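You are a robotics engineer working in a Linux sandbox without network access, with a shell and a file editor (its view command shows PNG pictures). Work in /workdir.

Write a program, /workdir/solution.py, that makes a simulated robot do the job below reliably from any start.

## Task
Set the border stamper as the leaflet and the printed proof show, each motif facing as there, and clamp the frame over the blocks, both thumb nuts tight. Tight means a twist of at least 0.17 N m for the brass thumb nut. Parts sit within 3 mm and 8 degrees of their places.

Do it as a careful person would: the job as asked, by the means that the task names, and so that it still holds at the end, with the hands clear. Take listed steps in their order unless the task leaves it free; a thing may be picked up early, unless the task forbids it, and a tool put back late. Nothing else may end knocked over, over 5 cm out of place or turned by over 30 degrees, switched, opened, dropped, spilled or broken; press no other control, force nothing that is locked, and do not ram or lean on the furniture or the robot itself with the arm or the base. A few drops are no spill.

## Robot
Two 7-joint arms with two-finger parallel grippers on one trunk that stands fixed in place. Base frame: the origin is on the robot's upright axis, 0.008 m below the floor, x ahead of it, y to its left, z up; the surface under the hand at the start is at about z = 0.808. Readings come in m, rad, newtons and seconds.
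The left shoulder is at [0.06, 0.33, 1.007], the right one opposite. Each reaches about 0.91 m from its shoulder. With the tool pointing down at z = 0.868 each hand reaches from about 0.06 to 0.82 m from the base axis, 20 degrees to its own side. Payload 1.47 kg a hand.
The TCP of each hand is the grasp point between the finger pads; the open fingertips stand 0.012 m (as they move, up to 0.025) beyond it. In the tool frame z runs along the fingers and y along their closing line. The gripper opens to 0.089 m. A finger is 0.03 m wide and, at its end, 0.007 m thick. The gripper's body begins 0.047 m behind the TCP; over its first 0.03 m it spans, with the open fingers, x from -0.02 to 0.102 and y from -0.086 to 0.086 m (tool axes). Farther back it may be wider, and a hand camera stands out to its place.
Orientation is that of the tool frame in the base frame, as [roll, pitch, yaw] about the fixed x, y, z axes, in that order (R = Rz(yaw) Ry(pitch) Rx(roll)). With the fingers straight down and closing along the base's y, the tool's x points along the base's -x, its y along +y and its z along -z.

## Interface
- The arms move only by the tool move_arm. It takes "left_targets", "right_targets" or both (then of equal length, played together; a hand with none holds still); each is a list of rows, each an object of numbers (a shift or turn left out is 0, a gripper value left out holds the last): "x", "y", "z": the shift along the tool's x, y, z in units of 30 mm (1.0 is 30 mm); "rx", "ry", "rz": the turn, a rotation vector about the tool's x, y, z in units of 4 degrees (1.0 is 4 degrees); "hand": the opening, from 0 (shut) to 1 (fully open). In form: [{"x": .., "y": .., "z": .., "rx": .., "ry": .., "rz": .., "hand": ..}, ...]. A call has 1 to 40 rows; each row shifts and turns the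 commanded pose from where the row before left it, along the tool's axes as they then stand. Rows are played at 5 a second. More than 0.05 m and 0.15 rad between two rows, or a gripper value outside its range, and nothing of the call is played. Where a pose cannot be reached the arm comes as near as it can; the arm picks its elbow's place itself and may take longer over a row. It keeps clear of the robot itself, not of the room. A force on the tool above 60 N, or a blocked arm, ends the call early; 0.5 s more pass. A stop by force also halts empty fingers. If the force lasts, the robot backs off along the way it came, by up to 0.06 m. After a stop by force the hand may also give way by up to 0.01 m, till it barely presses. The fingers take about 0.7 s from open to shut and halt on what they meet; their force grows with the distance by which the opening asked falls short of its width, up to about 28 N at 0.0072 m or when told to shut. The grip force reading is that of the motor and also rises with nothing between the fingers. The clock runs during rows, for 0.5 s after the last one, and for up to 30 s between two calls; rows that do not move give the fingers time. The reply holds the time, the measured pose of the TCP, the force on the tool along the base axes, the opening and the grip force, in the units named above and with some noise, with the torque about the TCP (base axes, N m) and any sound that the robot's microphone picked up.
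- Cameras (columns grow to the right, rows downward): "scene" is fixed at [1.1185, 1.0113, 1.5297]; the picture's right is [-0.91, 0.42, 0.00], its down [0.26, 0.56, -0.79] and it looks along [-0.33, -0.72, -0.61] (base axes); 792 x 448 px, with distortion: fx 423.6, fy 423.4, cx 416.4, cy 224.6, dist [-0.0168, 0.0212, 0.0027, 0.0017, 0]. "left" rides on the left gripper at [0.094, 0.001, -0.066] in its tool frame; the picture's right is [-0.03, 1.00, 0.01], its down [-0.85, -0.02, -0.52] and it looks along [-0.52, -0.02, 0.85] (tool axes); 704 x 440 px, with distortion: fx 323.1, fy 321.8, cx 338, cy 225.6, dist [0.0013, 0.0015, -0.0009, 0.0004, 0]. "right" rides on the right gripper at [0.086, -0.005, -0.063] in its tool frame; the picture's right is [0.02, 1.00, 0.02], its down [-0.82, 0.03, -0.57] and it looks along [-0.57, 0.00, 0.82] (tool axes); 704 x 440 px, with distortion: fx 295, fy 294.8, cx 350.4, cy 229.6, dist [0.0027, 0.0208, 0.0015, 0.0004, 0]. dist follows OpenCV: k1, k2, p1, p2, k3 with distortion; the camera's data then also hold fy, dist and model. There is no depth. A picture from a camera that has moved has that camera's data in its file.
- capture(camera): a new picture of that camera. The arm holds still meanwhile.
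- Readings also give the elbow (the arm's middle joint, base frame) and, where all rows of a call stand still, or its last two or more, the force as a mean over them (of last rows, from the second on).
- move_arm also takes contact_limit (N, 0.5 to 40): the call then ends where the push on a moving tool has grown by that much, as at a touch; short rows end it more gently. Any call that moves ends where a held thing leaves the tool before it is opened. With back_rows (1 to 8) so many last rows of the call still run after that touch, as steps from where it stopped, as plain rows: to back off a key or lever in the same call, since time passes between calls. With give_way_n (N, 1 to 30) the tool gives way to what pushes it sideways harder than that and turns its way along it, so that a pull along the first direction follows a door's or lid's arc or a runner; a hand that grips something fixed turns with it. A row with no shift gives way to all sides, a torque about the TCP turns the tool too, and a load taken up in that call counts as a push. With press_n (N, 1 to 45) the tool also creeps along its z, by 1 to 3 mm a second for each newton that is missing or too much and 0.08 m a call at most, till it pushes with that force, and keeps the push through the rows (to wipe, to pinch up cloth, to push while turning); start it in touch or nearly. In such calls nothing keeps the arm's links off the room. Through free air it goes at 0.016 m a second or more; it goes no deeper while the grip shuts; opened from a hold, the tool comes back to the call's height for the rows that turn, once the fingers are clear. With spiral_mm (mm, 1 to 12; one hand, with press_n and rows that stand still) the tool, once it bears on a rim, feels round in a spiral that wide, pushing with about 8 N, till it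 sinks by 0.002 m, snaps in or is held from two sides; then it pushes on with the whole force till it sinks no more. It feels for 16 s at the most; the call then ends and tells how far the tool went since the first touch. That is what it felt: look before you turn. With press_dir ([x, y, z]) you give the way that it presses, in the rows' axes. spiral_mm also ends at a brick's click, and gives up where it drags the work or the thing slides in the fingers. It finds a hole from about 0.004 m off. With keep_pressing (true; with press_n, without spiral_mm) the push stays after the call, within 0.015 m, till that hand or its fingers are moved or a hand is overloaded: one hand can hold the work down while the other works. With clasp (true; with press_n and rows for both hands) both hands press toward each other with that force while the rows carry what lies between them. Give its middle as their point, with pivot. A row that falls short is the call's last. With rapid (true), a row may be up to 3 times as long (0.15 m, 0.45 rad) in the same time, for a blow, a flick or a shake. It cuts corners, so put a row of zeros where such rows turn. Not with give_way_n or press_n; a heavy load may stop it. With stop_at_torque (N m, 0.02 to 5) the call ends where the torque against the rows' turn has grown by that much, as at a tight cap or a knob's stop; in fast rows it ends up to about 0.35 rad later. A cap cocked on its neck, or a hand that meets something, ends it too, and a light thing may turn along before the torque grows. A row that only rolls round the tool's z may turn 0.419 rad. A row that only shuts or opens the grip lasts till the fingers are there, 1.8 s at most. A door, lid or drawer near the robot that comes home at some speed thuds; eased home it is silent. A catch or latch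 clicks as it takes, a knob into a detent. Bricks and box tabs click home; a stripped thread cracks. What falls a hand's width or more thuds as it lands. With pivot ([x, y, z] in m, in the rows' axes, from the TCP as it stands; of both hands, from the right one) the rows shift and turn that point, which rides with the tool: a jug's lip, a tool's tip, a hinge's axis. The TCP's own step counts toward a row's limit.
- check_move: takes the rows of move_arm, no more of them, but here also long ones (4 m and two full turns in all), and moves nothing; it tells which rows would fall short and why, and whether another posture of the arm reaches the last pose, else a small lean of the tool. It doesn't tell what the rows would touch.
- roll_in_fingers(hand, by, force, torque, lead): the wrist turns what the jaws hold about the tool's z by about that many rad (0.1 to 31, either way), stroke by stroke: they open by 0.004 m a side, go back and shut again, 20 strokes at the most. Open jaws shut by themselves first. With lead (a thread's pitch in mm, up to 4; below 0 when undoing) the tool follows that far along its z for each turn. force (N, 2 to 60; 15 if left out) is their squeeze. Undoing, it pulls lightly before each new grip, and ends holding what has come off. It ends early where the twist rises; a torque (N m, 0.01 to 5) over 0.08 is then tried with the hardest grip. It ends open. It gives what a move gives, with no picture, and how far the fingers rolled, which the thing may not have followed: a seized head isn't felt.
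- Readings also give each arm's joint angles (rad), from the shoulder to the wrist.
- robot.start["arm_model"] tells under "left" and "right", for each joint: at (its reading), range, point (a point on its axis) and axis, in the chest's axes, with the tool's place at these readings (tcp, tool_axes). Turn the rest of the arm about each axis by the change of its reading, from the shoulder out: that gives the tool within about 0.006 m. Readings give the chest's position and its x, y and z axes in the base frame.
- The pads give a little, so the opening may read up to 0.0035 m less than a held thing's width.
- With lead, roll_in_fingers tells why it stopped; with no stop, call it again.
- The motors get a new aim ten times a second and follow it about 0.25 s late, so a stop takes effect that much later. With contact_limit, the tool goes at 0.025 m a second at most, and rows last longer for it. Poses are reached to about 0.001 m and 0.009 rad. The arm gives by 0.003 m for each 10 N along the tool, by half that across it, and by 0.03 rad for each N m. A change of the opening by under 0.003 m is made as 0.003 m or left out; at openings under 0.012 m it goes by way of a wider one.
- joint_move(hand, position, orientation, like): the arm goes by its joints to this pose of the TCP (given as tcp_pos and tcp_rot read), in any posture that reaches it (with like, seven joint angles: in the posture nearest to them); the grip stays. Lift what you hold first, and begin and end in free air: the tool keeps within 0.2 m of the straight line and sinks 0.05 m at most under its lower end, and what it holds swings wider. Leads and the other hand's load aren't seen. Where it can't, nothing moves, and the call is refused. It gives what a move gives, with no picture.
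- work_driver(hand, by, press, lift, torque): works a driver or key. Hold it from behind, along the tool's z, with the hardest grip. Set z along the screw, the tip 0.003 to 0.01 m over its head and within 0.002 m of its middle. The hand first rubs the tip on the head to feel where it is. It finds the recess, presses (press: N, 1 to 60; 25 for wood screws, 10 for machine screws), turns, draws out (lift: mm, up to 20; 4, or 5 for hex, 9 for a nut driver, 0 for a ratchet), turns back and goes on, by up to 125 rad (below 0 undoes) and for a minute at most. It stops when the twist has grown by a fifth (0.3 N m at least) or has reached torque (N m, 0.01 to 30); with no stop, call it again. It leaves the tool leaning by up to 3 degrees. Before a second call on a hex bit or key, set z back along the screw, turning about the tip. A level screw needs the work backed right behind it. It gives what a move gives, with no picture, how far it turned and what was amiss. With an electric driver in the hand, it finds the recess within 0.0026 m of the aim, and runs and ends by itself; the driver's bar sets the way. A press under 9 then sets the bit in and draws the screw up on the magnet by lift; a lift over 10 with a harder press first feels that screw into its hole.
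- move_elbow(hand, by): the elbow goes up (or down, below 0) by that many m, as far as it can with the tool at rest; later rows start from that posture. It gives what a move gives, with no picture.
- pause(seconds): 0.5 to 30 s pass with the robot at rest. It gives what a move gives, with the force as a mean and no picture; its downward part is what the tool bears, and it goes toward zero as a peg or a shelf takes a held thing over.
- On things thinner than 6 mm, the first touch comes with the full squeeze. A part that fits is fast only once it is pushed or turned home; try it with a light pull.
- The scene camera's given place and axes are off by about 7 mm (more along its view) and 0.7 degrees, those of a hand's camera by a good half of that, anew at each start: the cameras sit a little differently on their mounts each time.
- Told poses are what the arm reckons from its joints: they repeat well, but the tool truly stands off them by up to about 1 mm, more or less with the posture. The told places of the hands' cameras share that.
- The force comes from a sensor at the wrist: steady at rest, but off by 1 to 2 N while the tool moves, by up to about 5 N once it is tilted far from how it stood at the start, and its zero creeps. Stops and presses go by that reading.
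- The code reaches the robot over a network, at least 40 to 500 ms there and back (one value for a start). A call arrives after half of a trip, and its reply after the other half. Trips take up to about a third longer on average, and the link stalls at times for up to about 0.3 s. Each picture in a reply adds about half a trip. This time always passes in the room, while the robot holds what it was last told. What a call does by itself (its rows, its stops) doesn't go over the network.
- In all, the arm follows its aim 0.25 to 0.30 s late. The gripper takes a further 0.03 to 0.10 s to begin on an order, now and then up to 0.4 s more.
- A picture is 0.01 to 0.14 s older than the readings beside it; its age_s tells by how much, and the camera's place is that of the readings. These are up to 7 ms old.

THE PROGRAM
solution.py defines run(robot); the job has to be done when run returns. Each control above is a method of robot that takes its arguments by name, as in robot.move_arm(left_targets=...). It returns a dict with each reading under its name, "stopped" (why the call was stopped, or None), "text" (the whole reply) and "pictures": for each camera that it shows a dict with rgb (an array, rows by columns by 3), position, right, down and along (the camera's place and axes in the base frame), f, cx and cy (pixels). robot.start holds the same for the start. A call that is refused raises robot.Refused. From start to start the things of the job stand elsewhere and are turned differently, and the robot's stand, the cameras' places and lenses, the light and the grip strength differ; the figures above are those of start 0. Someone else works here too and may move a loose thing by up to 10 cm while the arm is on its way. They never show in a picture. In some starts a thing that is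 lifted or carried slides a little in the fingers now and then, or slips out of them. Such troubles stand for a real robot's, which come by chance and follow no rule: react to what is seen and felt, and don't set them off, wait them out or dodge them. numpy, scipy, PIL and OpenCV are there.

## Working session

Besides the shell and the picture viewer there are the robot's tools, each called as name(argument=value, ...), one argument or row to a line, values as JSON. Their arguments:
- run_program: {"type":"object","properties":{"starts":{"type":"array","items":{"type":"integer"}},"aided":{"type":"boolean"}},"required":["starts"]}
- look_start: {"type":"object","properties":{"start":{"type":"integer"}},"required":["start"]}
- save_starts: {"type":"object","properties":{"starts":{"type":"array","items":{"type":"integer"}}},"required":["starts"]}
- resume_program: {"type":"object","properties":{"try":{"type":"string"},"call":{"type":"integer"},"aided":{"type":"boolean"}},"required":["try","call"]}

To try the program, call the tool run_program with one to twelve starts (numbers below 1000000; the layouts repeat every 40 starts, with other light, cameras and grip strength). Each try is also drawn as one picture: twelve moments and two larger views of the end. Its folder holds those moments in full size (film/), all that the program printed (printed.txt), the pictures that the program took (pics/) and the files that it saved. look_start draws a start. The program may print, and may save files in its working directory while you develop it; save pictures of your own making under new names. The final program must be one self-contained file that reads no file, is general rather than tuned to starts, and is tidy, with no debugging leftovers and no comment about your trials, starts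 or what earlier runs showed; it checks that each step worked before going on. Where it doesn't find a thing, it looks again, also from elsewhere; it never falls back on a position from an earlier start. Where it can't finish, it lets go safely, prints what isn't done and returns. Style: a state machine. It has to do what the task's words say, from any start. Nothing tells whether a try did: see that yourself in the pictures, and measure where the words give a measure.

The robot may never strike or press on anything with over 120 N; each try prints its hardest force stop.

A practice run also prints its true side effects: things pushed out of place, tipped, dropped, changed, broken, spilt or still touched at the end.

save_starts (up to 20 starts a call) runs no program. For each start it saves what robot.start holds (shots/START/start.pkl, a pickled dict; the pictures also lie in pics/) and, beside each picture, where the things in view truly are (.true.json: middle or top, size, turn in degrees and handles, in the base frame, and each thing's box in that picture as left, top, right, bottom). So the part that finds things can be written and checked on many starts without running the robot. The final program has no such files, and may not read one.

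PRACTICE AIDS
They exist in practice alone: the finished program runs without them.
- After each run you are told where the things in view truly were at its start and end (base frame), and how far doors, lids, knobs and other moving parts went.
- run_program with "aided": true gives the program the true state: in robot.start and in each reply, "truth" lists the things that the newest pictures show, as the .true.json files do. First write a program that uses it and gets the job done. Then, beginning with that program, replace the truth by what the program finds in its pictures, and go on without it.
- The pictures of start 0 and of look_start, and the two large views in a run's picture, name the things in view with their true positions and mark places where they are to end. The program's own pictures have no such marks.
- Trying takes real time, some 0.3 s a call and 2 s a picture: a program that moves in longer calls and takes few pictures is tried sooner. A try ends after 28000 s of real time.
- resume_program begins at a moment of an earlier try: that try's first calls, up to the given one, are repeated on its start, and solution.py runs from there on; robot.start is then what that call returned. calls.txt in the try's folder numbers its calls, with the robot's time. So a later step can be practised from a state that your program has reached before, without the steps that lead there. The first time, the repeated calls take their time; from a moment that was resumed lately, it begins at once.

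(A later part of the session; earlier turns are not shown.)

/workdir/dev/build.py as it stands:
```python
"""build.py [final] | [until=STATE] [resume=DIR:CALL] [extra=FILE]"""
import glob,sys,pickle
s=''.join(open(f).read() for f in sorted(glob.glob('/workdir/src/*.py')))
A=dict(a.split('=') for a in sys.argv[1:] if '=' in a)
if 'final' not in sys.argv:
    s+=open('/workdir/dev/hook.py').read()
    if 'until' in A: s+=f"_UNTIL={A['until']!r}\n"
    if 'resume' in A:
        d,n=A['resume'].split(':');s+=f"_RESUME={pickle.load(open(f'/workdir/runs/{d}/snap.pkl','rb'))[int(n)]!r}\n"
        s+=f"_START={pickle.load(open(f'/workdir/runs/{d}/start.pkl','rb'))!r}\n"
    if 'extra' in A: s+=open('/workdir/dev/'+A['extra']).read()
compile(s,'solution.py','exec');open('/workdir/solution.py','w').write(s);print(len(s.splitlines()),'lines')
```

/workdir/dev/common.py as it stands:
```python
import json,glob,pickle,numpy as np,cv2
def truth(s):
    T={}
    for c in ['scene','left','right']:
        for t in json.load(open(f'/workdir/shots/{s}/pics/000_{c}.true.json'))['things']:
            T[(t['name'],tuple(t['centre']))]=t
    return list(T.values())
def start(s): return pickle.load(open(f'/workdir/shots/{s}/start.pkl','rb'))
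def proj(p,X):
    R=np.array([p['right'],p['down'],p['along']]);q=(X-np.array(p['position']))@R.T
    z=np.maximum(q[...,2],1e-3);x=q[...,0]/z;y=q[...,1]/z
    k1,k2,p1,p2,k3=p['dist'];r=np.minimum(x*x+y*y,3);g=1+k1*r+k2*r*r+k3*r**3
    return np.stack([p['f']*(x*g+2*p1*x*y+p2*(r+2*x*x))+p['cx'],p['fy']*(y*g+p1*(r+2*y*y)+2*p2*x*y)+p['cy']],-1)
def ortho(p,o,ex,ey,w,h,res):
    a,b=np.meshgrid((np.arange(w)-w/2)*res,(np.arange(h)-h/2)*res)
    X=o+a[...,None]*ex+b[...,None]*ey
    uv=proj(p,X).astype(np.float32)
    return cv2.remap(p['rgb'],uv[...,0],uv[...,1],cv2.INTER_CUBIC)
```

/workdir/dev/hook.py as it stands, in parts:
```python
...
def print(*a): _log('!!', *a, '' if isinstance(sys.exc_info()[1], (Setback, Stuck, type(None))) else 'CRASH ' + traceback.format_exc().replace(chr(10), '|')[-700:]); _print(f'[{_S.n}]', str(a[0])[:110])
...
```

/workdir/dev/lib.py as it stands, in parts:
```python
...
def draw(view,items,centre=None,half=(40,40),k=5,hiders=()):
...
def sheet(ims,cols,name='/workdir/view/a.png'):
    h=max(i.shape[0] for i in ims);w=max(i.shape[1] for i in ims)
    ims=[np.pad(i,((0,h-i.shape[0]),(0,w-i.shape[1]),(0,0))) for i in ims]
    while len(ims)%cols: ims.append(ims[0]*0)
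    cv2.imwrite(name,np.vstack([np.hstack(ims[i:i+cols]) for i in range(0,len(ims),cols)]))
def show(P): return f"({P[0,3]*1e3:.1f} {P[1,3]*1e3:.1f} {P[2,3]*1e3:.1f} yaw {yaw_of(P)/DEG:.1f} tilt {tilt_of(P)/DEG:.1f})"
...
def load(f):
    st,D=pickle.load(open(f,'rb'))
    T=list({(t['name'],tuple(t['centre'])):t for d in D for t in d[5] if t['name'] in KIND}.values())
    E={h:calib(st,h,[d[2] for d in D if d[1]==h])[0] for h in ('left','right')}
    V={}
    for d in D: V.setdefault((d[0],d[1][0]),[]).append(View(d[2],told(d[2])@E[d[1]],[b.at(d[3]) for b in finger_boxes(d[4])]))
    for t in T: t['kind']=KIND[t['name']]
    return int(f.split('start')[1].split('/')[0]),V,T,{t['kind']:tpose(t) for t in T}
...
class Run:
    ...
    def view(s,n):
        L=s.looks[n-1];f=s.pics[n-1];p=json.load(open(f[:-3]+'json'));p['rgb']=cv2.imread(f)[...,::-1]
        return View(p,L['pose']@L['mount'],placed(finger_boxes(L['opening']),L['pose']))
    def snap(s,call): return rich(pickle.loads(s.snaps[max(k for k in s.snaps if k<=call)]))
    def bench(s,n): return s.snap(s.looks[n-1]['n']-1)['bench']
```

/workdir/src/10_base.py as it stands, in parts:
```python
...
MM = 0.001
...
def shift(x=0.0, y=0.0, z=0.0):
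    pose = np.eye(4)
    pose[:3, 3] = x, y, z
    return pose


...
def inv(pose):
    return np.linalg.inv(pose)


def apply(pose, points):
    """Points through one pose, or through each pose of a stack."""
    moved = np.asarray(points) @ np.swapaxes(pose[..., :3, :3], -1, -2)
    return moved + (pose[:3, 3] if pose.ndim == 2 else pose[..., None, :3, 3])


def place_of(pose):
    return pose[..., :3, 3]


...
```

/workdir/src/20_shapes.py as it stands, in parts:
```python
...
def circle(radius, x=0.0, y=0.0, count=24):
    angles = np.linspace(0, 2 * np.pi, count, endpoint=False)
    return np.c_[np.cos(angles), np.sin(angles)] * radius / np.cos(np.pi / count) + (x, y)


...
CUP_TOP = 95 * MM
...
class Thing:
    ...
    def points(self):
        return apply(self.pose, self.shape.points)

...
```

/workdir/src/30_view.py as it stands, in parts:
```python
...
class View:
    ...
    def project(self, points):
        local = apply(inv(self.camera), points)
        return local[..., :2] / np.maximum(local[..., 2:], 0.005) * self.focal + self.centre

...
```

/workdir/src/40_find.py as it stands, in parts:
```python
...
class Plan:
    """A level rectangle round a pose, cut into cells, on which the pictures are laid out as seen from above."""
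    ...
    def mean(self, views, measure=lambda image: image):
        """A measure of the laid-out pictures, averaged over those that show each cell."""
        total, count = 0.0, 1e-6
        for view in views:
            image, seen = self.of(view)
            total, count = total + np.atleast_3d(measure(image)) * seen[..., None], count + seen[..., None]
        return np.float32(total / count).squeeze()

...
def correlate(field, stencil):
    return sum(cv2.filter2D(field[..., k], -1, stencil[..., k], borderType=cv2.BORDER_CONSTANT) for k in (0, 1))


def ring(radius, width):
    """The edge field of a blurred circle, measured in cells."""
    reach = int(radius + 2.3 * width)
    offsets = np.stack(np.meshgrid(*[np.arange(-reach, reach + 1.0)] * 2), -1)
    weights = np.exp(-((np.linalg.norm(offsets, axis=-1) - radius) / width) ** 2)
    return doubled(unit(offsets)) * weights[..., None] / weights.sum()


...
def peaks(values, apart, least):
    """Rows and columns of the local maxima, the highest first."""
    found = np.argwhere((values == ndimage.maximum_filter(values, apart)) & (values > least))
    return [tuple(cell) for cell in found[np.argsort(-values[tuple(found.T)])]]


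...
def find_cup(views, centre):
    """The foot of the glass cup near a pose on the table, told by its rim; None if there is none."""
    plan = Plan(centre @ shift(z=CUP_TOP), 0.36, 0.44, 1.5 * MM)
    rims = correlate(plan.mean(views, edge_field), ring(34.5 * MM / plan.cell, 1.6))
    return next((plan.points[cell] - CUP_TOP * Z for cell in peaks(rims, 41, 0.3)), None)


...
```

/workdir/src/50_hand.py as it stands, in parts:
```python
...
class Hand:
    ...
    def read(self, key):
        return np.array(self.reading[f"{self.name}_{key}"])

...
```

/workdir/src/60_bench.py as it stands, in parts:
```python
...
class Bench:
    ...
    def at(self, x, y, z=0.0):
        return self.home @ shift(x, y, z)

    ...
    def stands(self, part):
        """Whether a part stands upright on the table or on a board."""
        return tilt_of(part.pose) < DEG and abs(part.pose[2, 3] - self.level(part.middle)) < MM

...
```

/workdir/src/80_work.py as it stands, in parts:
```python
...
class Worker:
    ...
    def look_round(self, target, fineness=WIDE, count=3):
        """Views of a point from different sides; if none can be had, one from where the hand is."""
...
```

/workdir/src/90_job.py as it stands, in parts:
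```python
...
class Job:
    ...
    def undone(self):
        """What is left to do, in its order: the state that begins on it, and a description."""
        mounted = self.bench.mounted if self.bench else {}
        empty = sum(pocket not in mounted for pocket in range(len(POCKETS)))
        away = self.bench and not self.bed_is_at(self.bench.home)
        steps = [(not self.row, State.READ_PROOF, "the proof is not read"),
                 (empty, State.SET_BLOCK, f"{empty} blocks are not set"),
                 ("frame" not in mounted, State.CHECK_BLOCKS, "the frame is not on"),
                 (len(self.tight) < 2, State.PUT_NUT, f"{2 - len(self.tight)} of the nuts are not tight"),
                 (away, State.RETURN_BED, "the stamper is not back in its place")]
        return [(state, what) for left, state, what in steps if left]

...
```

run_program(
  starts=[28,33],
  aided=true,
)

```text
start 28: the program ran to its end; ended at 985 s after 402 calls; force stops 0; side effects: none; picture: runs/062_start28/film.png
truly, at the start (base frame, m): stamper bed middle [0.815, 0.044, 0.825], turned -143.0 degrees; green leaf block middle [0.494, 0.006, 0.819], turned -69.0 degrees; blue flower block middle [0.435, -0.35, 0.819], turned 140.0 degrees; green leaf block middle [0.493, -0.19, 0.827], turned 128.0 degrees; yellow diamond block middle [0.442, -0.12, 0.827], turned -143.0 degrees; red heart block middle [0.601, -0.141, 0.827], turned 116.0 degrees; yellow diamond block middle [0.482, -0.32, 0.819], turned 78.0 degrees; green leaf block middle [0.525, -0.275, 0.824], turned -77.0 degrees; blue flower block middle [0.567, -0.189, 0.827], turned -79.0 degrees; green leaf block middle [0.343, -0.189, 0.819], turned -19.0 degrees; clamp frame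 middle [0.73, 0.103, 0.827], turned -139.0 degrees; brass thumb nut middle [0.409, -0.228, 0.815], turned 54.0 degrees; brass thumb nut middle [0.54, -0.129, 0.823], turned 116.0 degrees; block board middle [0.522, -0.141, 0.812], turned -138.0 degrees; proof board middle [0.713, 0.122, 0.815], turned -139.0 degrees; filling cup middle [0.5, -0.477, 0.855], turned 97.0 degrees
truly, at the end (base frame, m): stamper bed middle [0.524, -0.113, 0.832], turned -161.0 degrees; green leaf block middle [0.639, -0.074, 0.835], turned 19.0 degrees; blue flower block middle [0.61, -0.084, 0.835], turned 19.0 degrees; green leaf block middle [0.411, -0.152, 0.837], turned -161.0 degrees; yellow diamond block middle [0.553, -0.103, 0.836], turned -161.0 degrees; red heart block middle [0.525, -0.113, 0.836], turned -161.0 degrees; yellow diamond block middle [0.482, -0.32, 0.819], turned 78.0 degrees; green leaf block middle [0.581, -0.094, 0.836], turned -161.0 degrees; blue flower block middle [0.44, -0.141, 0.837], turned 19.0 degrees; green leaf block middle [0.468, -0.132, 0.837], turned 19.0 degrees; clamp frame middle [0.729, 0.103, 0.827], turned -139.0 degrees; brass thumb nut middle [0.409, -0.228, 0.815], turned 54.0 degrees; brass thumb nut middle [0.657, 0.108, 0.823], turned -4.0 degrees; trigger middle [0.589, -0.566, 0.957], turned to -0.0 degrees (shut 0.0, open 17.0); filling cup middle [0.5, -0.477, 0.855], turned 97.0 degrees; water sprayer middle [0.571, -0.574, 0.905], turned -153.0 degrees
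truly, parts that move: trigger turns from 0 (shut) to 17 (open) degrees: -0 at the start, -0 to -0 on the way, -0 at the end; spray button slides from 0 (shut) to 5 (open) mm: -0 at the start, -0 to -0 on the way, -0 at the end; filler flap turns from 0 (shut) to 125 (open) degrees: 0 at the start, 0 to 0 on the way, 0 at the end
[313] SET_BLOCK: there is no way to take the diamond
[334] SET_BLOCK: there is no way to take the diamond
[355] SET_BLOCK: there is no way to take the diamond
[376] SET_BLOCK: there is no way to take the diamond
[397] SET_BLOCK: there is no way to take the diamond
[402] Not done: 1 blocks are not set; the frame is not on; 2 of the nuts are not tight; the stamper is not back in i

start 33: the program ran to its end; ended at 1555 s after 460 calls; force stops 0; side effects: none; picture: runs/062_start33/film.png
truly, at the start (base frame, m): stamper bed middle [0.797, 0.29, 0.813], turned -124.0 degrees; green leaf block middle [0.543, -0.021, 0.815], turned -65.0 degrees; blue flower block middle [0.556, 0.063, 0.815], turned -75.0 degrees; green leaf block middle [0.479, 0.147, 0.815], turned 33.0 degrees; yellow diamond block middle [0.627, -0.011, 0.807], turned -138.0 degrees; red heart block middle [0.535, -0.109, 0.807], turned -6.0 degrees; yellow diamond block middle [0.352, 0.019, 0.807], turned -156.0 degrees; green leaf block middle [0.463, 0.037, 0.815], turned 102.0 degrees; blue flower block middle [0.443, 0.081, 0.815], turned -4.0 degrees; green leaf block middle [0.443, -0.043, 0.807], turned 21.0 degrees; clamp frame middle [0.692, 0.345, 0.81], turned 5.0 degrees; brass thumb nut middle [0.381, -0.016, 0.803], turned -136.0 degrees; brass thumb nut middle [0.616, 0.13, 0.811], turned 64.0 degrees; filling cup middle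 [0.493, -0.215, 0.843], turned 77.0 degrees; block board middle [0.532, 0.082, 0.799], turned -120.0 degrees; trigger middle [0.646, -0.3, 0.945], turned to -0.0 degrees (shut 0.0, open 17.0)
truly, at the end (base frame, m): stamper bed middle [0.801, 0.289, 0.813], turned -125.0 degrees; green leaf block middle [0.767, 0.24, 0.817], turned 55.0 degrees; blue flower block middle [0.75, 0.215, 0.817], turned -35.0 degrees; green leaf block middle [0.836, 0.338, 0.817], turned -125.0 degrees; yellow diamond block middle [0.784, 0.265, 0.817], turned -125.0 degrees; red heart block middle [0.801, 0.289, 0.817], turned -125.0 degrees; yellow diamond block middle [0.819, 0.313, 0.817], turned 55.0 degrees; green leaf block middle [0.732, 0.191, 0.817], turned -125.0 degrees; blue flower block middle [0.853, 0.362, 0.817], turned 55.0 degrees; green leaf block middle [0.87, 0.386, 0.817], turned 55.0 degrees; clamp frame middle [0.801, 0.288, 0.815], turned 55.0 degrees; brass thumb nut middle [0.71, 0.16, 0.827], turned -110.0 degrees; brass thumb nut middle [0.893, 0.417, 0.827], turned -131.0 degrees
truly, parts that move: trigger turns from 0 (shut) to 17 (open) degrees: -0 at the start, -0 to -0 on the way, -0 at the end; filler flap turns from 0 (shut) to 125 (open) degrees: 0 at the start, 0 to 0 on the way, 0 at the end; spray button slides from 0 (shut) to 5 (open) mm: -0 at the start, -0 to -0 on the way, -0 at the end; steam dial turns from 0 (shut) to 120 (open) degrees: 0 at the start, 0 to 0 on the way, 0 at the end
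[460] The stamper is set and clamped.
```

```bash
cd /workdir && grep -a "parts\|place" runs/062_start28/log.txt | sed -E 's/ t0.0//g' | cut -c1-620 | awk 'NR<=3 || NR>=5' | head -9; cd dev; cat > t.py <<'E'
from lib import *
R=Run('062_start28'); S=R.snap(313); b=S['bench']
print('cup',b.cup,'home',show(b.home))
for p in b.loose: print(p.kind,show(p.pose),p.fit,b.stands(p))
E
timeout 100 python t.py
```

```text
[57 p16 124s]   parts nut(489.2 -29.3 3.0 y-37.9 t10.5)0.86 nut(324.1 -28.4 8.0 y131.3)0.89 diamond(395.7 -94.9 8.0 y-0.5)0.71 leaf(517.1 -99.0 0.0 y125.0)0.73 leaf(398.1 -8.0 8.0 y-88.9)0.66 heart(281.6 18.2 8.0 y-100.7)0.76 leaf(279.1 -163.6 0.0 y74.2)0.71 flower(337.4 36.0 8.0 y-115.8)0.64 leaf(423.2 74.8 9.2 y66.7 t18.0)0.67 diamond(156.0 -92.5 16.7 y13.5 t31.0)0.49
[72 p21 179s]   parts nut(488.6 -28.3 0.0 y-165.7)0.90 nut(326.0 -27.9 14.5 y-127.8 t0.7)0.86 diamond(485.5 89.8 0.0 y41.5)0.82 leaf(518.5 -100.7 0.0 y124.6)0.73 leaf(398.1 -8.5 8.0 y-88.7)0.73 flower(541.7 85.4 0.0 y102.8)0.72 leaf(423.9 74.9 9.3 y66.4 t20.2)0.70 diamond(395.9 -96.4 8.0 y179.5)0.76 flower(338.1 35.9 8.0 y64.1)0.70 heart(281.6 18.2 8.0 y-100.7)0.76 leaf(279.1 -163.6 0.0 y74.2)0.71 diamond(156.0 -92.5 16.7 y13.5 t31.0)0.49
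[72 p21 179s]   place (321.7 -52.5 0.0 y-18.0) board (345.3 -29.6 0.0 y5.0) cup [471.5 143.    0. ]
[182 p36 429s]   parts nut(488.6 -27.8 0.0 y-51.9)0.88 leaf(278.7 -164.7 0.0 y73.3)0.77 diamond(485.5 89.8 0.0 y41.5)0.82 flower(541.7 85.4 0.0 y102.8)0.72 leaf(423.9 74.9 9.3 y66.4 t20.2)0.70 diamond(556.7 -75.5 0.0 y-59.9)1.00 heart(188.5 -144.0 8.0 y-29.7)1.00 nut(87.0 -146.9 8.0 y-59.9)1.00
[253 p47 638s]   parts leaf(424.5 76.8 7.5 y67.1 t19.4)0.73 nut(488.6 -27.8 0.0 y-51.9)0.88 diamond(485.5 89.8 0.0 y41.5)0.82 diamond(556.7 -75.5 0.0 y-59.9)1.00 heart(188.5 -144.0 8.0 y-29.7)1.00 nut(87.0 -146.9 8.0 y-59.9)1.00
[334 p60 812s]   parts nut(488.6 -27.8 0.0 y-51.9)0.88 diamond(485.5 89.8 0.0 y41.5)0.82 nut(87.0 -146.9 8.0 y-59.9)1.00
[355 p66 880s]   parts nut(488.6 -27.8 0.0 y-51.9)0.88 diamond(485.5 89.8 0.0 y41.5)0.82 nut(87.0 -146.9 8.0 y-59.9)1.00
[376 p72 935s]   parts nut(488.6 -27.8 0.0 y-51.9)0.88 diamond(485.5 89.8 0.0 y41.5)0.82 nut(87.0 -146.9 8.0 y-59.9)1.00
[397 p78 970s]   parts nut(488.6 -27.8 0.0 y-51.9)0.88 diamond(485.5 89.8 0.0 y41.5)0.82 nut(87.0 -146.9 8.0 y-59.9)1.00
cup [ 0.5247 -0.3529  0.8059] home (814.6 45.5 805.9 yaw -142.9 tilt 0.0)
nut (408.1 -226.9 805.9 yaw 165.1 tilt 0.0) 0.8815750776570799 True
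diamond (481.5 -318.9 805.9 yaw -101.4 tilt 0.0) 0.8217468104565377 True
nut (656.6 110.3 813.9 yaw 157.2 tilt 0.0) 1.0 True
```

```bash
cd /workdir && grep -n "CUP" src/*.py | cut -c1-150; sed -n '/^def find_cup/,/^def [a-z_]*(/p' src/40_find.py; cat src/30_view.py
```

```text
src/20_shapes.py:90:CUP_TOP = 95 * MM
src/40_find.py:177:    plan = Plan(centre @ shift(z=CUP_TOP), 0.36, 0.44, 1.5 * MM)
src/40_find.py:179:    return next((plan.points[cell] - CUP_TOP * Z for cell in peaks(rims, 41, 0.3)), None)
src/60_bench.py:106:            boxes += [Box.slab(0.084, 0.036, 0, CUP_TOP).at(flat_pose(self.cup, k * np.pi / 4)) for k in range(4)]
src/90_job.py:130:        bench.cup = find_cup(worker.look_round(place_of(bench.at(0.56, 0.06, CUP_TOP)), count=1), bench.at(0.56, 0.06))
def find_cup(views, centre):
    """The foot of the glass cup near a pose on the table, told by its rim; None if there is none."""
    plan = Plan(centre @ shift(z=CUP_TOP), 0.36, 0.44, 1.5 * MM)
    rims = correlate(plan.mean(views, edge_field), ring(34.5 * MM / plan.cell, 1.6))
    return next((plan.points[cell] - CUP_TOP * Z for cell in peaks(rims, 41, 0.3)), None)


def find_long(shape, views, centre, length, width, spread):
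# ---------------------------------------------------------------- pictures, and fitting shapes to them

def blur(image, sigma):
    return cv2.GaussianBlur(image, (0, 0), sigma)


class View:
    """A picture, freed of distortion, with the pose of its camera and the fingers that stand in it."""

    def __init__(self, picture, camera, fingers=()):
        self.camera, self.fingers = camera, list(fingers)
        self.focal, self.centre = np.array([picture["f"], picture["fy"]]), np.array([picture["cx"], picture["cy"]])
        lens = np.r_[np.c_[np.diag(self.focal), self.centre], [Z]]
        size = picture["rgb"].shape[1::-1]
        source = cv2.initUndistortRectifyMap(lens, np.array(picture["dist"]), None, lens, size, cv2.CV_32FC2)[0]
        self.image = cv2.remap(np.float32(picture["rgb"]) / 255, source, None, cv2.INTER_CUBIC,
                               borderMode=cv2.BORDER_REPLICATE).clip(0, 1)
        self.framed = np.float32(((source > 3) & (source < np.subtract(size, 4))).all(-1))
        self.free = self.framed.copy()
        for box in self.fingers:
            outline = cv2.convexHull(np.int32(self.project(box.corners())))
            cv2.fillConvexPoly(self.free, outline, 0)
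            cv2.polylines(self.free, [outline], True, 0, 7)
        self.field = edge_field(self.image)
        self._blurred = {0: self.field}

    def project(self, points):
        local = apply(inv(self.camera), points)
        return local[..., :2] / np.maximum(local[..., 2:], 0.005) * self.focal + self.centre

    @staticmethod
    def sample(layer, pixels):
        spots = np.float32(pixels).clip(-9, 9999).reshape(len(np.atleast_2d(pixels)), -1, 2)
        return cv2.remap(layer, spots, None, cv2.INTER_LINEAR).reshape(pixels.shape[:-1] + layer.shape[2:])

    def shows(self, points, hiders=()):
        """Which points are in the picture and behind neither the fingers nor the other boxes."""
        seen = self.sample(self.framed, self.project(points)) > 0.9
        for box in self.fingers + list(hiders):
            seen &= ~box.hides(points, place_of(self.camera))
        return seen

    def edges(self, shape, poses):
        """Pixels and normals of a shape's edge samples, and which of them the shape leaves in sight."""
        local = inv(self.camera) @ poses
        points, ways = apply(local, shape.points), shape.ways @ np.swapaxes(local[..., :3, :3], -1, -2)
        flat = points[..., :2] / np.maximum(points[..., 2:], 0.005)
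        normals = unit(ways[..., :2] - flat * ways[..., 2:])[..., ::-1] * (1, -1)
        return flat * self.focal + self.centre, normals, shape.shown(-points @ local[..., :3, :3])

    def agreement(self, pixels, normals, sigma=0):
        """From 1 where the picture has an edge with that normal to -1 where it has one across it."""
        if sigma not in self._blurred:
            self._blurred[sigma] = blur(self.field, sigma)
        return dot(self.sample(self._blurred[sigma], pixels), doubled(normals))


def doubled(normals):
    """Directions by twice their angle, so that opposite ones are the same."""
    x, y = normals[..., 0], normals[..., 1]
    return np.stack([x * x - y * y, 2 * x * y], -1)


def channels(image):
    """Brightness and two colour differences, which are weighted up."""
    return image @ np.float32([[0.33, 0.33, 0.33], [1, -1, 0], [0.5, 0.5, -1]]).T


def edge_field(image):
    """The doubled normal of the edge at each pixel, as long as the edge stands out from those around."""
    down, across = np.gradient(blur(channels(np.sqrt(image + 0.03)), 0.7), axis=(0, 1))
    strength = (across ** 2 + down ** 2).sum(-1)
    around = 0.5 * strength + blur(strength, 2.0) + 0.006 ** 2
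    return doubled(np.stack([across, down], -1)).sum(2) / around[..., None]


def score(shape, poses, views, sigma=0, hiders=()):
    """How well the pictures bear out the shape's edges, at one pose or at each of a stack of nearby ones."""
    total, count = 0.0, 1e-6
    points = apply(poses.reshape(-1, 4, 4)[0], shape.points)
    for view in views:
        pixels, normals, seen = view.edges(shape, poses)
        seen = seen & view.shows(points, hiders)
        total = total + (view.agreement(pixels, normals, sigma) * seen).sum(-1)
        count = count + seen.sum(-1)
    return total / np.sqrt(count)


def likeness(shape, pose, views, hiders=()):
    """Correlation of the shape's edges with all edges within its outline; 0 if too little of it shows."""
    sums, share = np.full(3, 1e-9), 0.0
    for view in views:
        pixels, normals, seen = view.edges(shape, pose)
        shown = view.shows(apply(pose, shape.points), hiders)
        in_sight = (seen & shown).sum() / np.clip(seen.sum(), 1, 200)    # of a long thing, one end is enough
        if in_sight < 0.1:
            continue
        inside, outline = np.zeros(view.free.shape, np.uint8), cv2.convexHull(np.int32(pixels[seen & shown] + 0.5))
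        cv2.polylines(cv2.fillConvexPoly(inside, outline, 1), [outline], True, 1, 3)
        rows, columns = np.nonzero(inside)
        spots = np.c_[columns, rows]
        nearest = np.flatnonzero(seen)[cKDTree(pixels[seen]).query(spots)[1]]
        drawn = doubled(normals[nearest]) * np.exp(-dot(spots - pixels[nearest], normals[nearest]) ** 2 / 4)[:, None]
        drawn, found = drawn[shown[nearest]], view.field[rows, columns][shown[nearest]]
        sums += (drawn * found).sum(), (drawn ** 2).sum(), (found ** 2).sum()
        share += in_sight
    return sums[0] / np.sqrt(sums[1] * max(sums[2], 0.5 * sums[1])) * min(share / 0.2, 1)


def nudged(poses, steps, middle):
    """Poses shifted along their own axes and turned about a point of theirs, by six numbers each."""
    steps = np.atleast_2d(steps)
    moves = np.tile(np.eye(4), (len(steps), 1, 1))
    moves[:, :3, :3] = Rotation.from_rotvec(steps[:, 3:]).as_matrix()
    moves[:, :3, 3] = steps[:, :3] + middle - moves[:, :3, :3] @ middle
    return poses @ moves


def search(shape, seeds, views, spread, hiders=(), sigmas=(3, 2, 2, 1.4, 1, 1, 0, 0)):
    """The best pose near the seeds, by keeping the best of ever finer random steps."""
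    chance = np.random.default_rng(0)
    poses = np.array(seeds).reshape(-1, 4, 4)
    for level, sigma in enumerate(sigmas):
        parents = poses[np.arange(max(300, 2 * len(poses))) % len(poses)]
        steps = chance.normal(size=(len(parents), 6)) * spread * 0.68 ** level
        poses = np.r_[poses, nudged(parents, steps, shape.middle)]
        poses = poses[np.argsort(-score(shape, poses, views, sigma, hiders))[:40 // (level + 1)]]
    return poses[0]


def edge_offsets(view, pixels, normals, reach):
    """How far along its normal the nearest clear edge lies from each pixel, and how clear it is."""
    steps = np.arange(-reach - 1, reach + 1.1, 0.5)
    spots = pixels[:, None] + steps[:, None] * normals[:, None]
    along = normals[:, None, ::-1] * (1, -1)
    profile = channels(sum(view.sample(view.image, spots + side * along) for side in (-1, 0, 1)) / 3)
    slope = np.linalg.norm(ndimage.gaussian_filter1d(profile, 1.0, axis=1, order=1, mode="nearest"), axis=-1)
    before, here, after = slope[:, :-2], slope[:, 1:-1], slope[:, 2:]
    merit = np.sqrt(here) * (here >= np.maximum(before, after)) * np.exp(-(steps[1:-1] / reach) ** 2)
    best = np.arange(len(pixels)), merit.argmax(1)
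    fine = (after - before)[best] / np.maximum((2 * here - before - after)[best], 1e-9) / 4
    offsets = steps[1:-1][best[1]] + fine.clip(-0.5, 0.5)
    clear = view.agreement(pixels + offsets[:, None] * normals, normals).clip(0, 1)
    return offsets, clear ** 2 * (merit[best] > 0)


def refine(shape, expected, views, spread, hiders=()):
    """Draws the shape's edges onto those in the pictures; spread tells how far it may be off the expected pose."""
    pose, trust = expected, 1 / np.maximum(spread, 1e-6) ** 2
    for reach in (3, 2.5, 2, 1.5, 1.5, 1.5):
        off = shift(*-shape.middle) @ inv(expected) @ pose @ shift(*shape.middle)
        matrix, pull = np.diag(trust), -trust * np.r_[place_of(off), turn_of(off)]
        probes = apply(nudged(pose, np.eye(6) * 1e-5, shape.middle), shape.points)
        for view in views:
            pixels, normals, seen = view.edges(shape, pose)
            seen &= view.shows(probes[0], hiders)
            if seen.any():
                offsets, weights = edge_offsets(view, pixels[seen], normals[seen], reach)
                slopes = dot(view.project(probes[:, seen]) - pixels[seen], normals[seen]) / 1e-5
                weighted = slopes * weights / (1 + (2 * offsets / reach) ** 2)
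                matrix, pull = matrix + weighted @ slopes.T, pull + weighted @ offsets
        pose = nudged(pose, np.linalg.solve(matrix, pull), shape.middle)[0]
    return pose


def leeway(across=0.0, up=0.0, tilt=0.0, spin=0.0):
    """How far a pose may be off, in millimetres and degrees."""
    return np.array([across * MM, across * MM, up * MM, tilt * DEG, tilt * DEG, spin * DEG])
```

```bash
cd /workdir/dev; cat > t.py <<'E'
from lib import *
R=Run('062_start28'); S=R.snap(313); b=S['bench']
ims=[]
for n in (13,14,15,16):
    v=R.view(n); im=draw(v,[],None,(352,220),0.9)
    for c,col in ((b.cup,(0,0,255)),(np.array([.5,-.477,b.cup[2]]),(0,255,0))):
        cv2.circle(im,tuple(np.rint(v.project(c+Z*CUP_TOP)*.9).astype(int)),3,col,-1)
    ims.append(im)
sheet(ims,2)
E
timeout 100 python t.py
```

```text
(no output)
```

View /workdir/view/a.png

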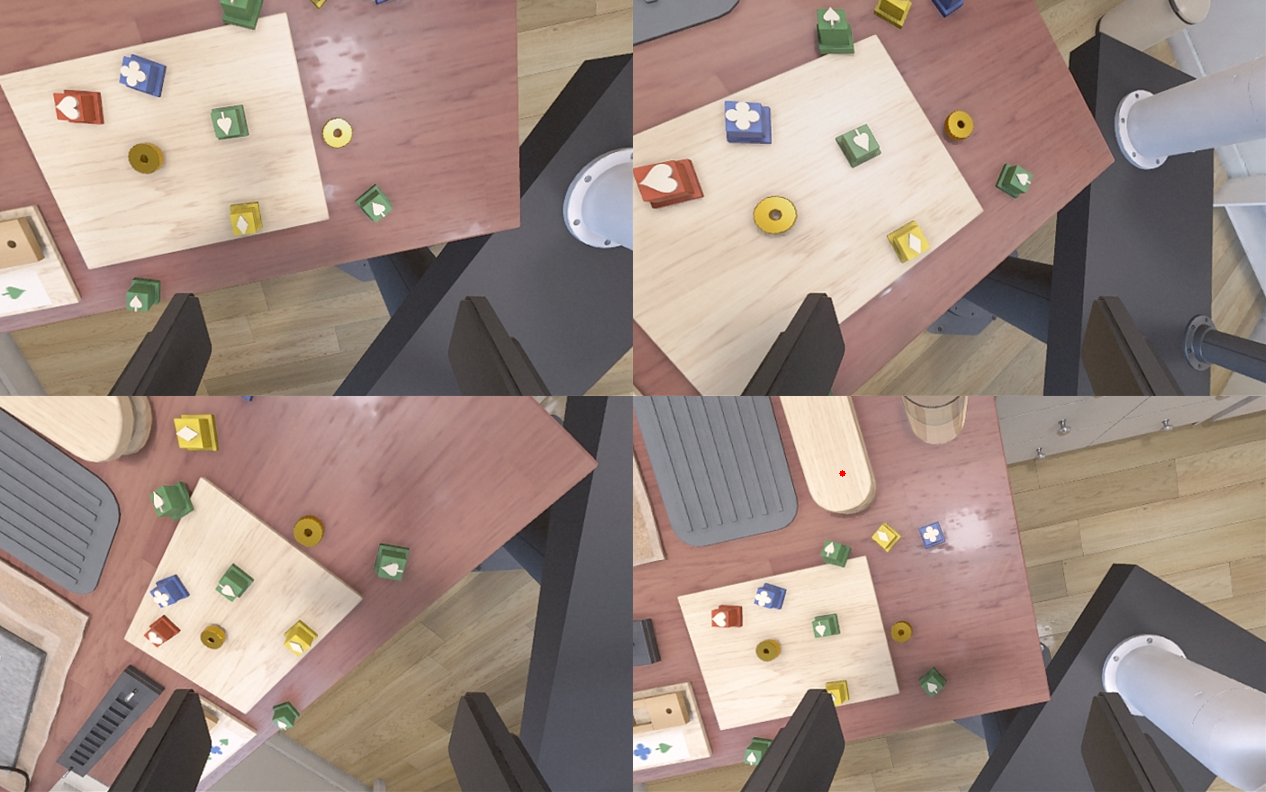

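```bash
cd /workdir/dev; sed -n '1,75p' ../src/40_find.py; cat > t.py <<'E'
from lib import *
seen={}
for d in sorted(glob.glob('/workdir/runs/0[456]*'),reverse=True):
    n=int(d.split('start')[1])%40
    if n in seen or not glob.glob(d+'/snap.pkl') or not glob.glob(d+'/looks.pkl'): continue
    R=Run(d.split('/')[-1])
    ks=[k for k in sorted(R.snaps) if R.snap(k)['state']=='STOW_FRAME'][:1]
    if not ks or R.snap(min(R.snaps))['state']!='SURVEY': continue
    b=R.snap(ks[0])['bench']; i=max(i for i,l in enumerate(R.looks) if l['n']<=ks[0])
    T={t['name']:t for l in R.looks[::-1] for t in l['truth']}
    if 'filling cup' not in T: print(n,'no truth'); continue
    c=np.array(T['filling cup']['centre']); v=R.view(i+1)
    plan = Plan(b.at(.56,.06) @ shift(z=CUP_TOP), 0.36, 0.44, 1.5 * MM)
    rims = correlate(plan.mean([v], edge_field), ring(34.5 * MM / plan.cell, 1.6))
    P=[(round(float(rims[cell]),2),int(np.linalg.norm((plan.points[cell]-c)[:2])*1e3)) for cell in peaks(rims,41,.2)][:2]
    seen[n]=d.split('/')[-1],i+1
    r=lambda F,p:np.rint(apply(inv(F),p)[:2]*1e3).astype(int)
    print(n,'home',r(b.home,c),'board',r(b.board.pose,c),'edge',r(b.edge,c),P,'clap',r(b.home,T['wooden clapper']['centre']),r(b.board.pose,T['wooden clapper']['centre']))
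pickle.dump(seen,open('cupruns.pkl','wb'))
E
timeout 500 python t.py | sort -n
```

```text
# ---------------------------------------------------------------- finding the things

class Plan:
    """A level rectangle round a pose, cut into cells, on which the pictures are laid out as seen from above."""

    def __init__(self, pose, length, width, cell):
        self.pose, self.cell = pose, cell
        self.xs, self.ys = (np.arange(-size / 2, size / 2, cell) for size in (length, width))
        self.points = apply(pose, np.stack(np.meshgrid(self.xs, self.ys, [0.0]), -1)[:, :, 0])

    def of(self, view):
        pixels = view.project(self.points)
        return view.sample(view.image, pixels), cv2.erode(view.sample(view.free, pixels), np.ones((5, 5)))

    def mean(self, views, measure=lambda image: image):
        """A measure of the laid-out pictures, averaged over those that show each cell."""
        total, count = 0.0, 1e-6
        for view in views:
            image, seen = self.of(view)
            total, count = total + np.atleast_3d(measure(image)) * seen[..., None], count + seen[..., None]
        return np.float32(total / count).squeeze()

    def cells(self, points):
        return (apply(inv(self.pose), points)[..., :2] - (self.xs[0], self.ys[0])) / self.cell


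def hue_of(image):
    """Hue in degrees, from -60 on, saturation and brightness."""
    hue, saturation, value = np.moveaxis(cv2.cvtColor(np.float32(image).reshape(-1, 1, 3), cv2.COLOR_RGB2HSV)
                                         .reshape(image.shape), -1, 0)
    return (hue + 60) % 360 - 60, saturation, value


def correlate(field, stencil):
    return sum(cv2.filter2D(field[..., k], -1, stencil[..., k], borderType=cv2.BORDER_CONSTANT) for k in (0, 1))


def ring(radius, width):
    """The edge field of a blurred circle, measured in cells."""
    reach = int(radius + 2.3 * width)
    offsets = np.stack(np.meshgrid(*[np.arange(-reach, reach + 1.0)] * 2), -1)
    weights = np.exp(-((np.linalg.norm(offsets, axis=-1) - radius) / width) ** 2)
    return doubled(unit(offsets)) * weights[..., None] / weights.sum()


def roundness(image):
    """How much each cell of a millimetre plan is ringed by edges, as the middle of a part is."""
    return correlate(edge_field(image), ring(13, 4))


def oddness(image):
    """How far each cell's colour differs from what lies round it in every direction, on a millimetre plan."""
    tint = blur(channels(image)[..., 1:] / np.sqrt(image.max(-1, keepdims=True) + 0.05), 2.5)
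    least = np.full(image.shape[:2], 0.2 ** 2, np.float32)
    for way in circle(1, count=16):
        changes = [tint - np.roll(tint, np.int32(way * reach), (0, 1)) for reach in (22, 31, 40)]
        least = np.minimum(least, np.max([change[..., 0] ** 2 + change[..., 1] ** 2 for change in changes], 0))
    return blur(np.sqrt(least), 5)


def peaks(values, apart, least):
    """Rows and columns of the local maxima, the highest first."""
    found = np.argwhere((values == ndimage.maximum_filter(values, apart)) & (values > least))
    return [tuple(cell) for cell in found[np.argsort(-values[tuple(found.T)])]]


def kinds_by_colour(colours):
    """The kinds of part that have these colours; the wood round them is itself reddish or yellowish."""
    hue, saturation, _ = hue_of(colours.reshape(-1, 3))
    for kind in ("leaf", "flower"):
        if np.mean((saturation > 0.15) & (hue > HUES[kind][0]) & (hue < HUES[kind][1])) > 0.25:
            return [kind]
    hue = np.median(hue[saturation >= np.median(saturation)])
    return ["heart"] * int(hue < 28) + ["diamond", "nut"] * int(hue > 20)

0 home [544 145] board [250 200] edge [540 370] [(0.58, 2), (0.25, 198)] clap [438 191] [147 252]
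2 home [555 174] board [244 186] edge [572 319] [(0.24, 203), (0.22, 131)] clap [428 267] [127 291]
3 home [565 137] board [265 166] edge [562 365] [] clap [461 190] [170 235]
4 home [591 147] board [238 141] edge [600 301] [(0.29, 216), (0.28, 153)] clap [457 227] [116 238]
5 home [547 246] board [262 249] edge [569 393] [(0.33, 125), (0.23, 132)] clap [418 250] [135 270]
8 home [545  74] board [220 157] edge [546 301] [(0.5, 1), (0.26, 89)] clap [450 158] [125 243]
9 home [548  94] board [227 161] edge [549 307] [] clap [435 199] [117 269]
10 home [552 179] board [226 197] edge [572 315] [(0.24, 201), (0.23, 67)] clap [441 239] [120 266]
11 home [559  86] board [238 149] edge [562 302] [(0.29, 91), (0.27, 109)] clap [427 175] [109 242]
12 home [537 177] board [211 238] edge [533 389] [(0.34, 2), (0.32, 86)] clap [442 205] [115 264]
13 home [552 147] board [230 247] edge [550 391] [(0.57, 1), (0.27, 134)] clap [438 129] [117 230]
14 home [592   7] board [259 141] edge [587 292] [(0.6, 0), (0.25, 117)] clap [477 142] [130 264]
16 home [582 100] board [237 160] edge [584 303] [(0.59, 1), (0.22, 69)] clap [455 208] [113 271]
17 home [571 175] board [222 223] edge [576 369] [(0.36, 1), (0.22, 99)] clap [464 217] [117 269]
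18 home [538 167] board [215 247] edge [538 389] [(0.56, 1), (0.23, 113)] clap [438 192] [114 271]
19 home [572  99] board [229 188] edge [570 334] [(0.55, 2), (0.27, 150)] clap [462 183] [117 270]
20 home [583 117] board [247 178] edge [583 323] [(0.58, 2), (0.23, 68)] clap [453 211] [117 272]
21 home [578 110] board [229 151] edge [582 297] [(0.63, 1), (0.22, 191)] clap [472 218] [128 263]
23 home [575 194] board [212 254] edge [569 403] [(0.34, 3), (0.27, 128)] clap [461 209] [ 97 262]
24 home [564 124] board [194 253] edge [563 363] [(0.59, 2), (0.24, 65)] clap [466 189] [ 89 305]
26 home [548 103] board [230 186] edge [549 328] [(0.57, 2), (0.33, 176)] clap [433 187] [115 271]
27 home [595 121] board [254 149] edge [603 297] [(0.57, 2), (0.23, 121)] clap [458 228] [135 276]
33 home [589  35] board [276 116] edge [584 289] [(0.62, 2), (0.24, 121)] clap [472 168] [169 258]
```

```bash
cd /workdir/dev; sed -n '/^def find_edge/,/^def find_cup/p' ../src/40_find.py; cat > t.py <<'E'
from lib import *
seen=pickle.load(open('cupruns.pkl','rb')); ims=[]
for n in (2,3,4,9,10,11,12,17,26):
    R=Run(seen[n][0]); v=R.view(seen[n][1]); im=draw(v,[],None,(352,220),0.55)
    T={t['name']:t for l in R.looks[::-1] for t in l['truth']}
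    c=np.array(T['filling cup']['centre'])+Z*T['filling cup']['size'][2]/2; print(n,seen[n],T['filling cup']['size'])
    cv2.circle(im,tuple(np.rint(v.project(c)*.55).astype(int)),3,(0,255,0),-1); ims.append(im)
sheet(ims,3)
E
timeout 500 python t.py
```

```text
def find_edge(views, home, boards):
    """A pose on the table's front edge, the clearest long line before the boards, with y pointing inland."""
    plan = Plan(home @ shift(0.25, -0.2), 0.85, 0.36, 2 * MM)
    lengthwise = -plan.mean(views, edge_field)[..., 0]
    lines = np.array([home @ turn(Z * yaw) @ shift(y=y)
                      for yaw, y in grid(np.arange(-12, 12, 0.2) * DEG, np.arange(-0.27, -0.15, 0.001))])
    lines = lines[np.all([apply(inv(lines), board.corners())[..., 1].min(1) > 5 * MM for board in boards], 0)]
    points = apply(lines, np.arange(-0.1, 0.6, 0.005)[:, None] * X)
    return lines[View.sample(lengthwise, plan.cells(points)).sum(1).argmax()]


def read_proof(views, proof):
    """The printed row, from its left end: each motif's kind, and by how many quarter turns it is turned."""
    plan = Plan(proof.pose @ shift(z=BOARD_TOP), PROOF_LENGTH, PROOF_WIDTH + 20 * MM, 0.5 * MM)
    image = plan.mean(views)
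    image = (image / np.percentile(image, 80, axis=(0, 1))).clip(0, 1)
    ink, found = np.float32(np.ptp(image, axis=-1)), []
    for (kind, outline), quarters, size in itertools.product(MOTIFS.items(), range(4), (1.2, 1.3, 1.4)):
        corners = apply(turn(Z * quarters * np.pi / 2), raised(outline, 0))[:, :2] * size / plan.cell + 30
        stencil = cv2.fillPoly(np.zeros((61, 61), np.float32), [np.int32(corners * 16)], 1, shift=4)
        match = cv2.matchTemplate(ink, blur(stencil, 1.5), cv2.TM_CCOEFF_NORMED)
        for row, column in peaks(match, 31, 0.82):
            hue, saturation, _ = hue_of(image[row:row + 61, column:column + 61][stencil > 0].mean(0))
            if saturation > 0.1 and HUES[kind][0] < hue < HUES[kind][1]:
                found.append((match[row, column], plan.xs[column + 30], kind, quarters))
    row = []
    for _, x, kind, quarters in sorted(found, reverse=True):
        if all(abs(x - other[0]) > 18 * MM for other in row):
            row.append((x, kind, quarters))
    return [(kind, quarters) for _, kind, quarters in sorted(row)]


2 ('060_start82', 16) [0.075, 0.071, 0.095]
3 ('048_start43', 93) [0.075, 0.071, 0.095]
4 ('060_start84', 16) [0.075, 0.071, 0.095]
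9 ('060_start89', 72) [0.075, 0.071, 0.095]
10 ('060_start90', 16) [0.075, 0.071, 0.095]
11 ('060_start91', 16) [0.075, 0.071, 0.095]
12 ('048_start52', 16) [0.075, 0.071, 0.095]
17 ('049_start57', 16) [0.075, 0.071, 0.095]
26 ('050_start66', 16) [0.075, 0.071, 0.095]
```

View /workdir/view/a.png

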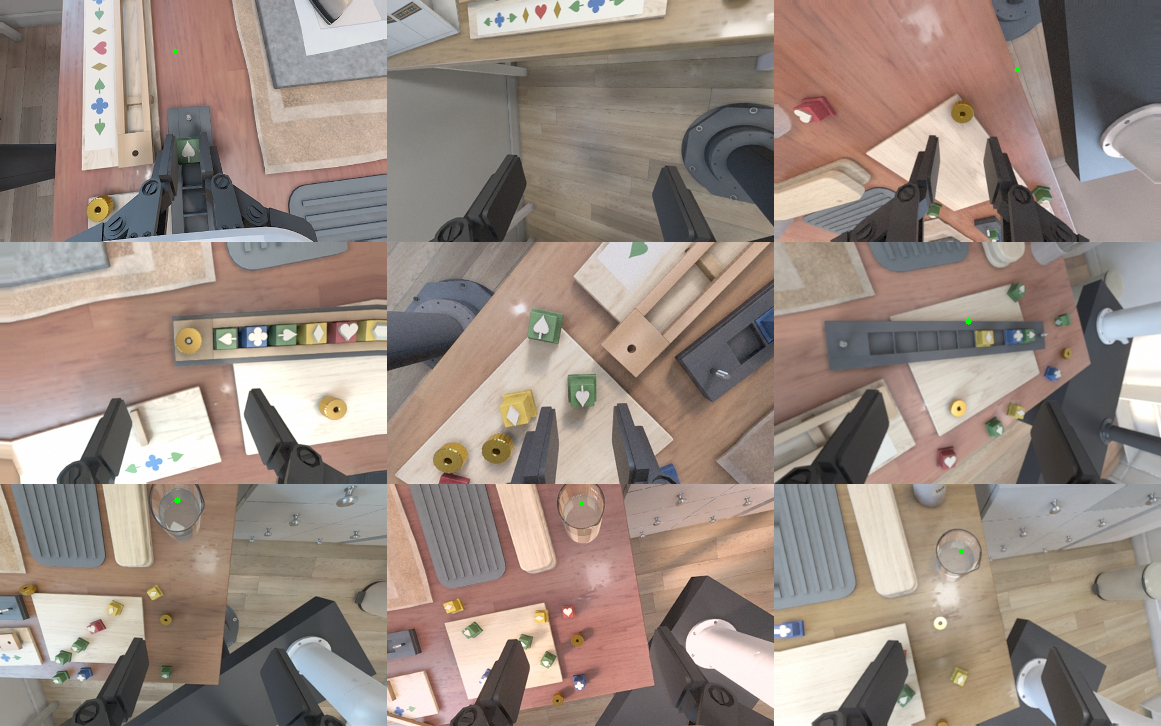

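```bash
cd /workdir && python - <<'E'
p='src/90_job.py'; s=open(p).read()
a='''        bench.cup = find_cup(worker.look_round(place_of(bench.at(0.56, 0.06, CUP_TOP)), count=1), bench.at(0.56, 0.06))
'''
b='''        table_end = bench.edge @ shift(0.565, 0.345, CUP_TOP)
        bench.cup = find_cup(worker.look_round(place_of(table_end)), table_end)
'''
assert a in s; s=s.replace(a,b)
s=s.replace('''f"{empty} blocks are not set"''','''f"{empty} of the blocks not set"''').replace('''f"{2 - len(self.tight)} of the nuts are not tight"''','''f"{2 - len(self.tight)} of the nuts not tight"''')
s=s.replace('"the proof is not read"','"proof not read"').replace('"the frame is not on"),','"frame not put on"),').replace('"the stamper is not back in its place"','"stamper not back in its place"')
open(p,'w').write(s)
p='src/40_find.py'; s=open(p).read()
a='''    """The foot of the glass cup near a pose on the table, told by its rim; None if there is none."""
    plan = Plan(centre @ shift(z=CUP_TOP), 0.36, 0.44, 1.5 * MM)
'''
b='''    """The foot of the glass cup, told by its rim near a pose at that height; None if there is none."""
    plan = Plan(centre, 0.32, 0.4, 1.5 * MM)
'''
assert a in s; s=s.replace(a,b); open(p,'w').write(s)
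E
python dev/build.py until=STOW_FRAME
```

```text
2373 lines
```

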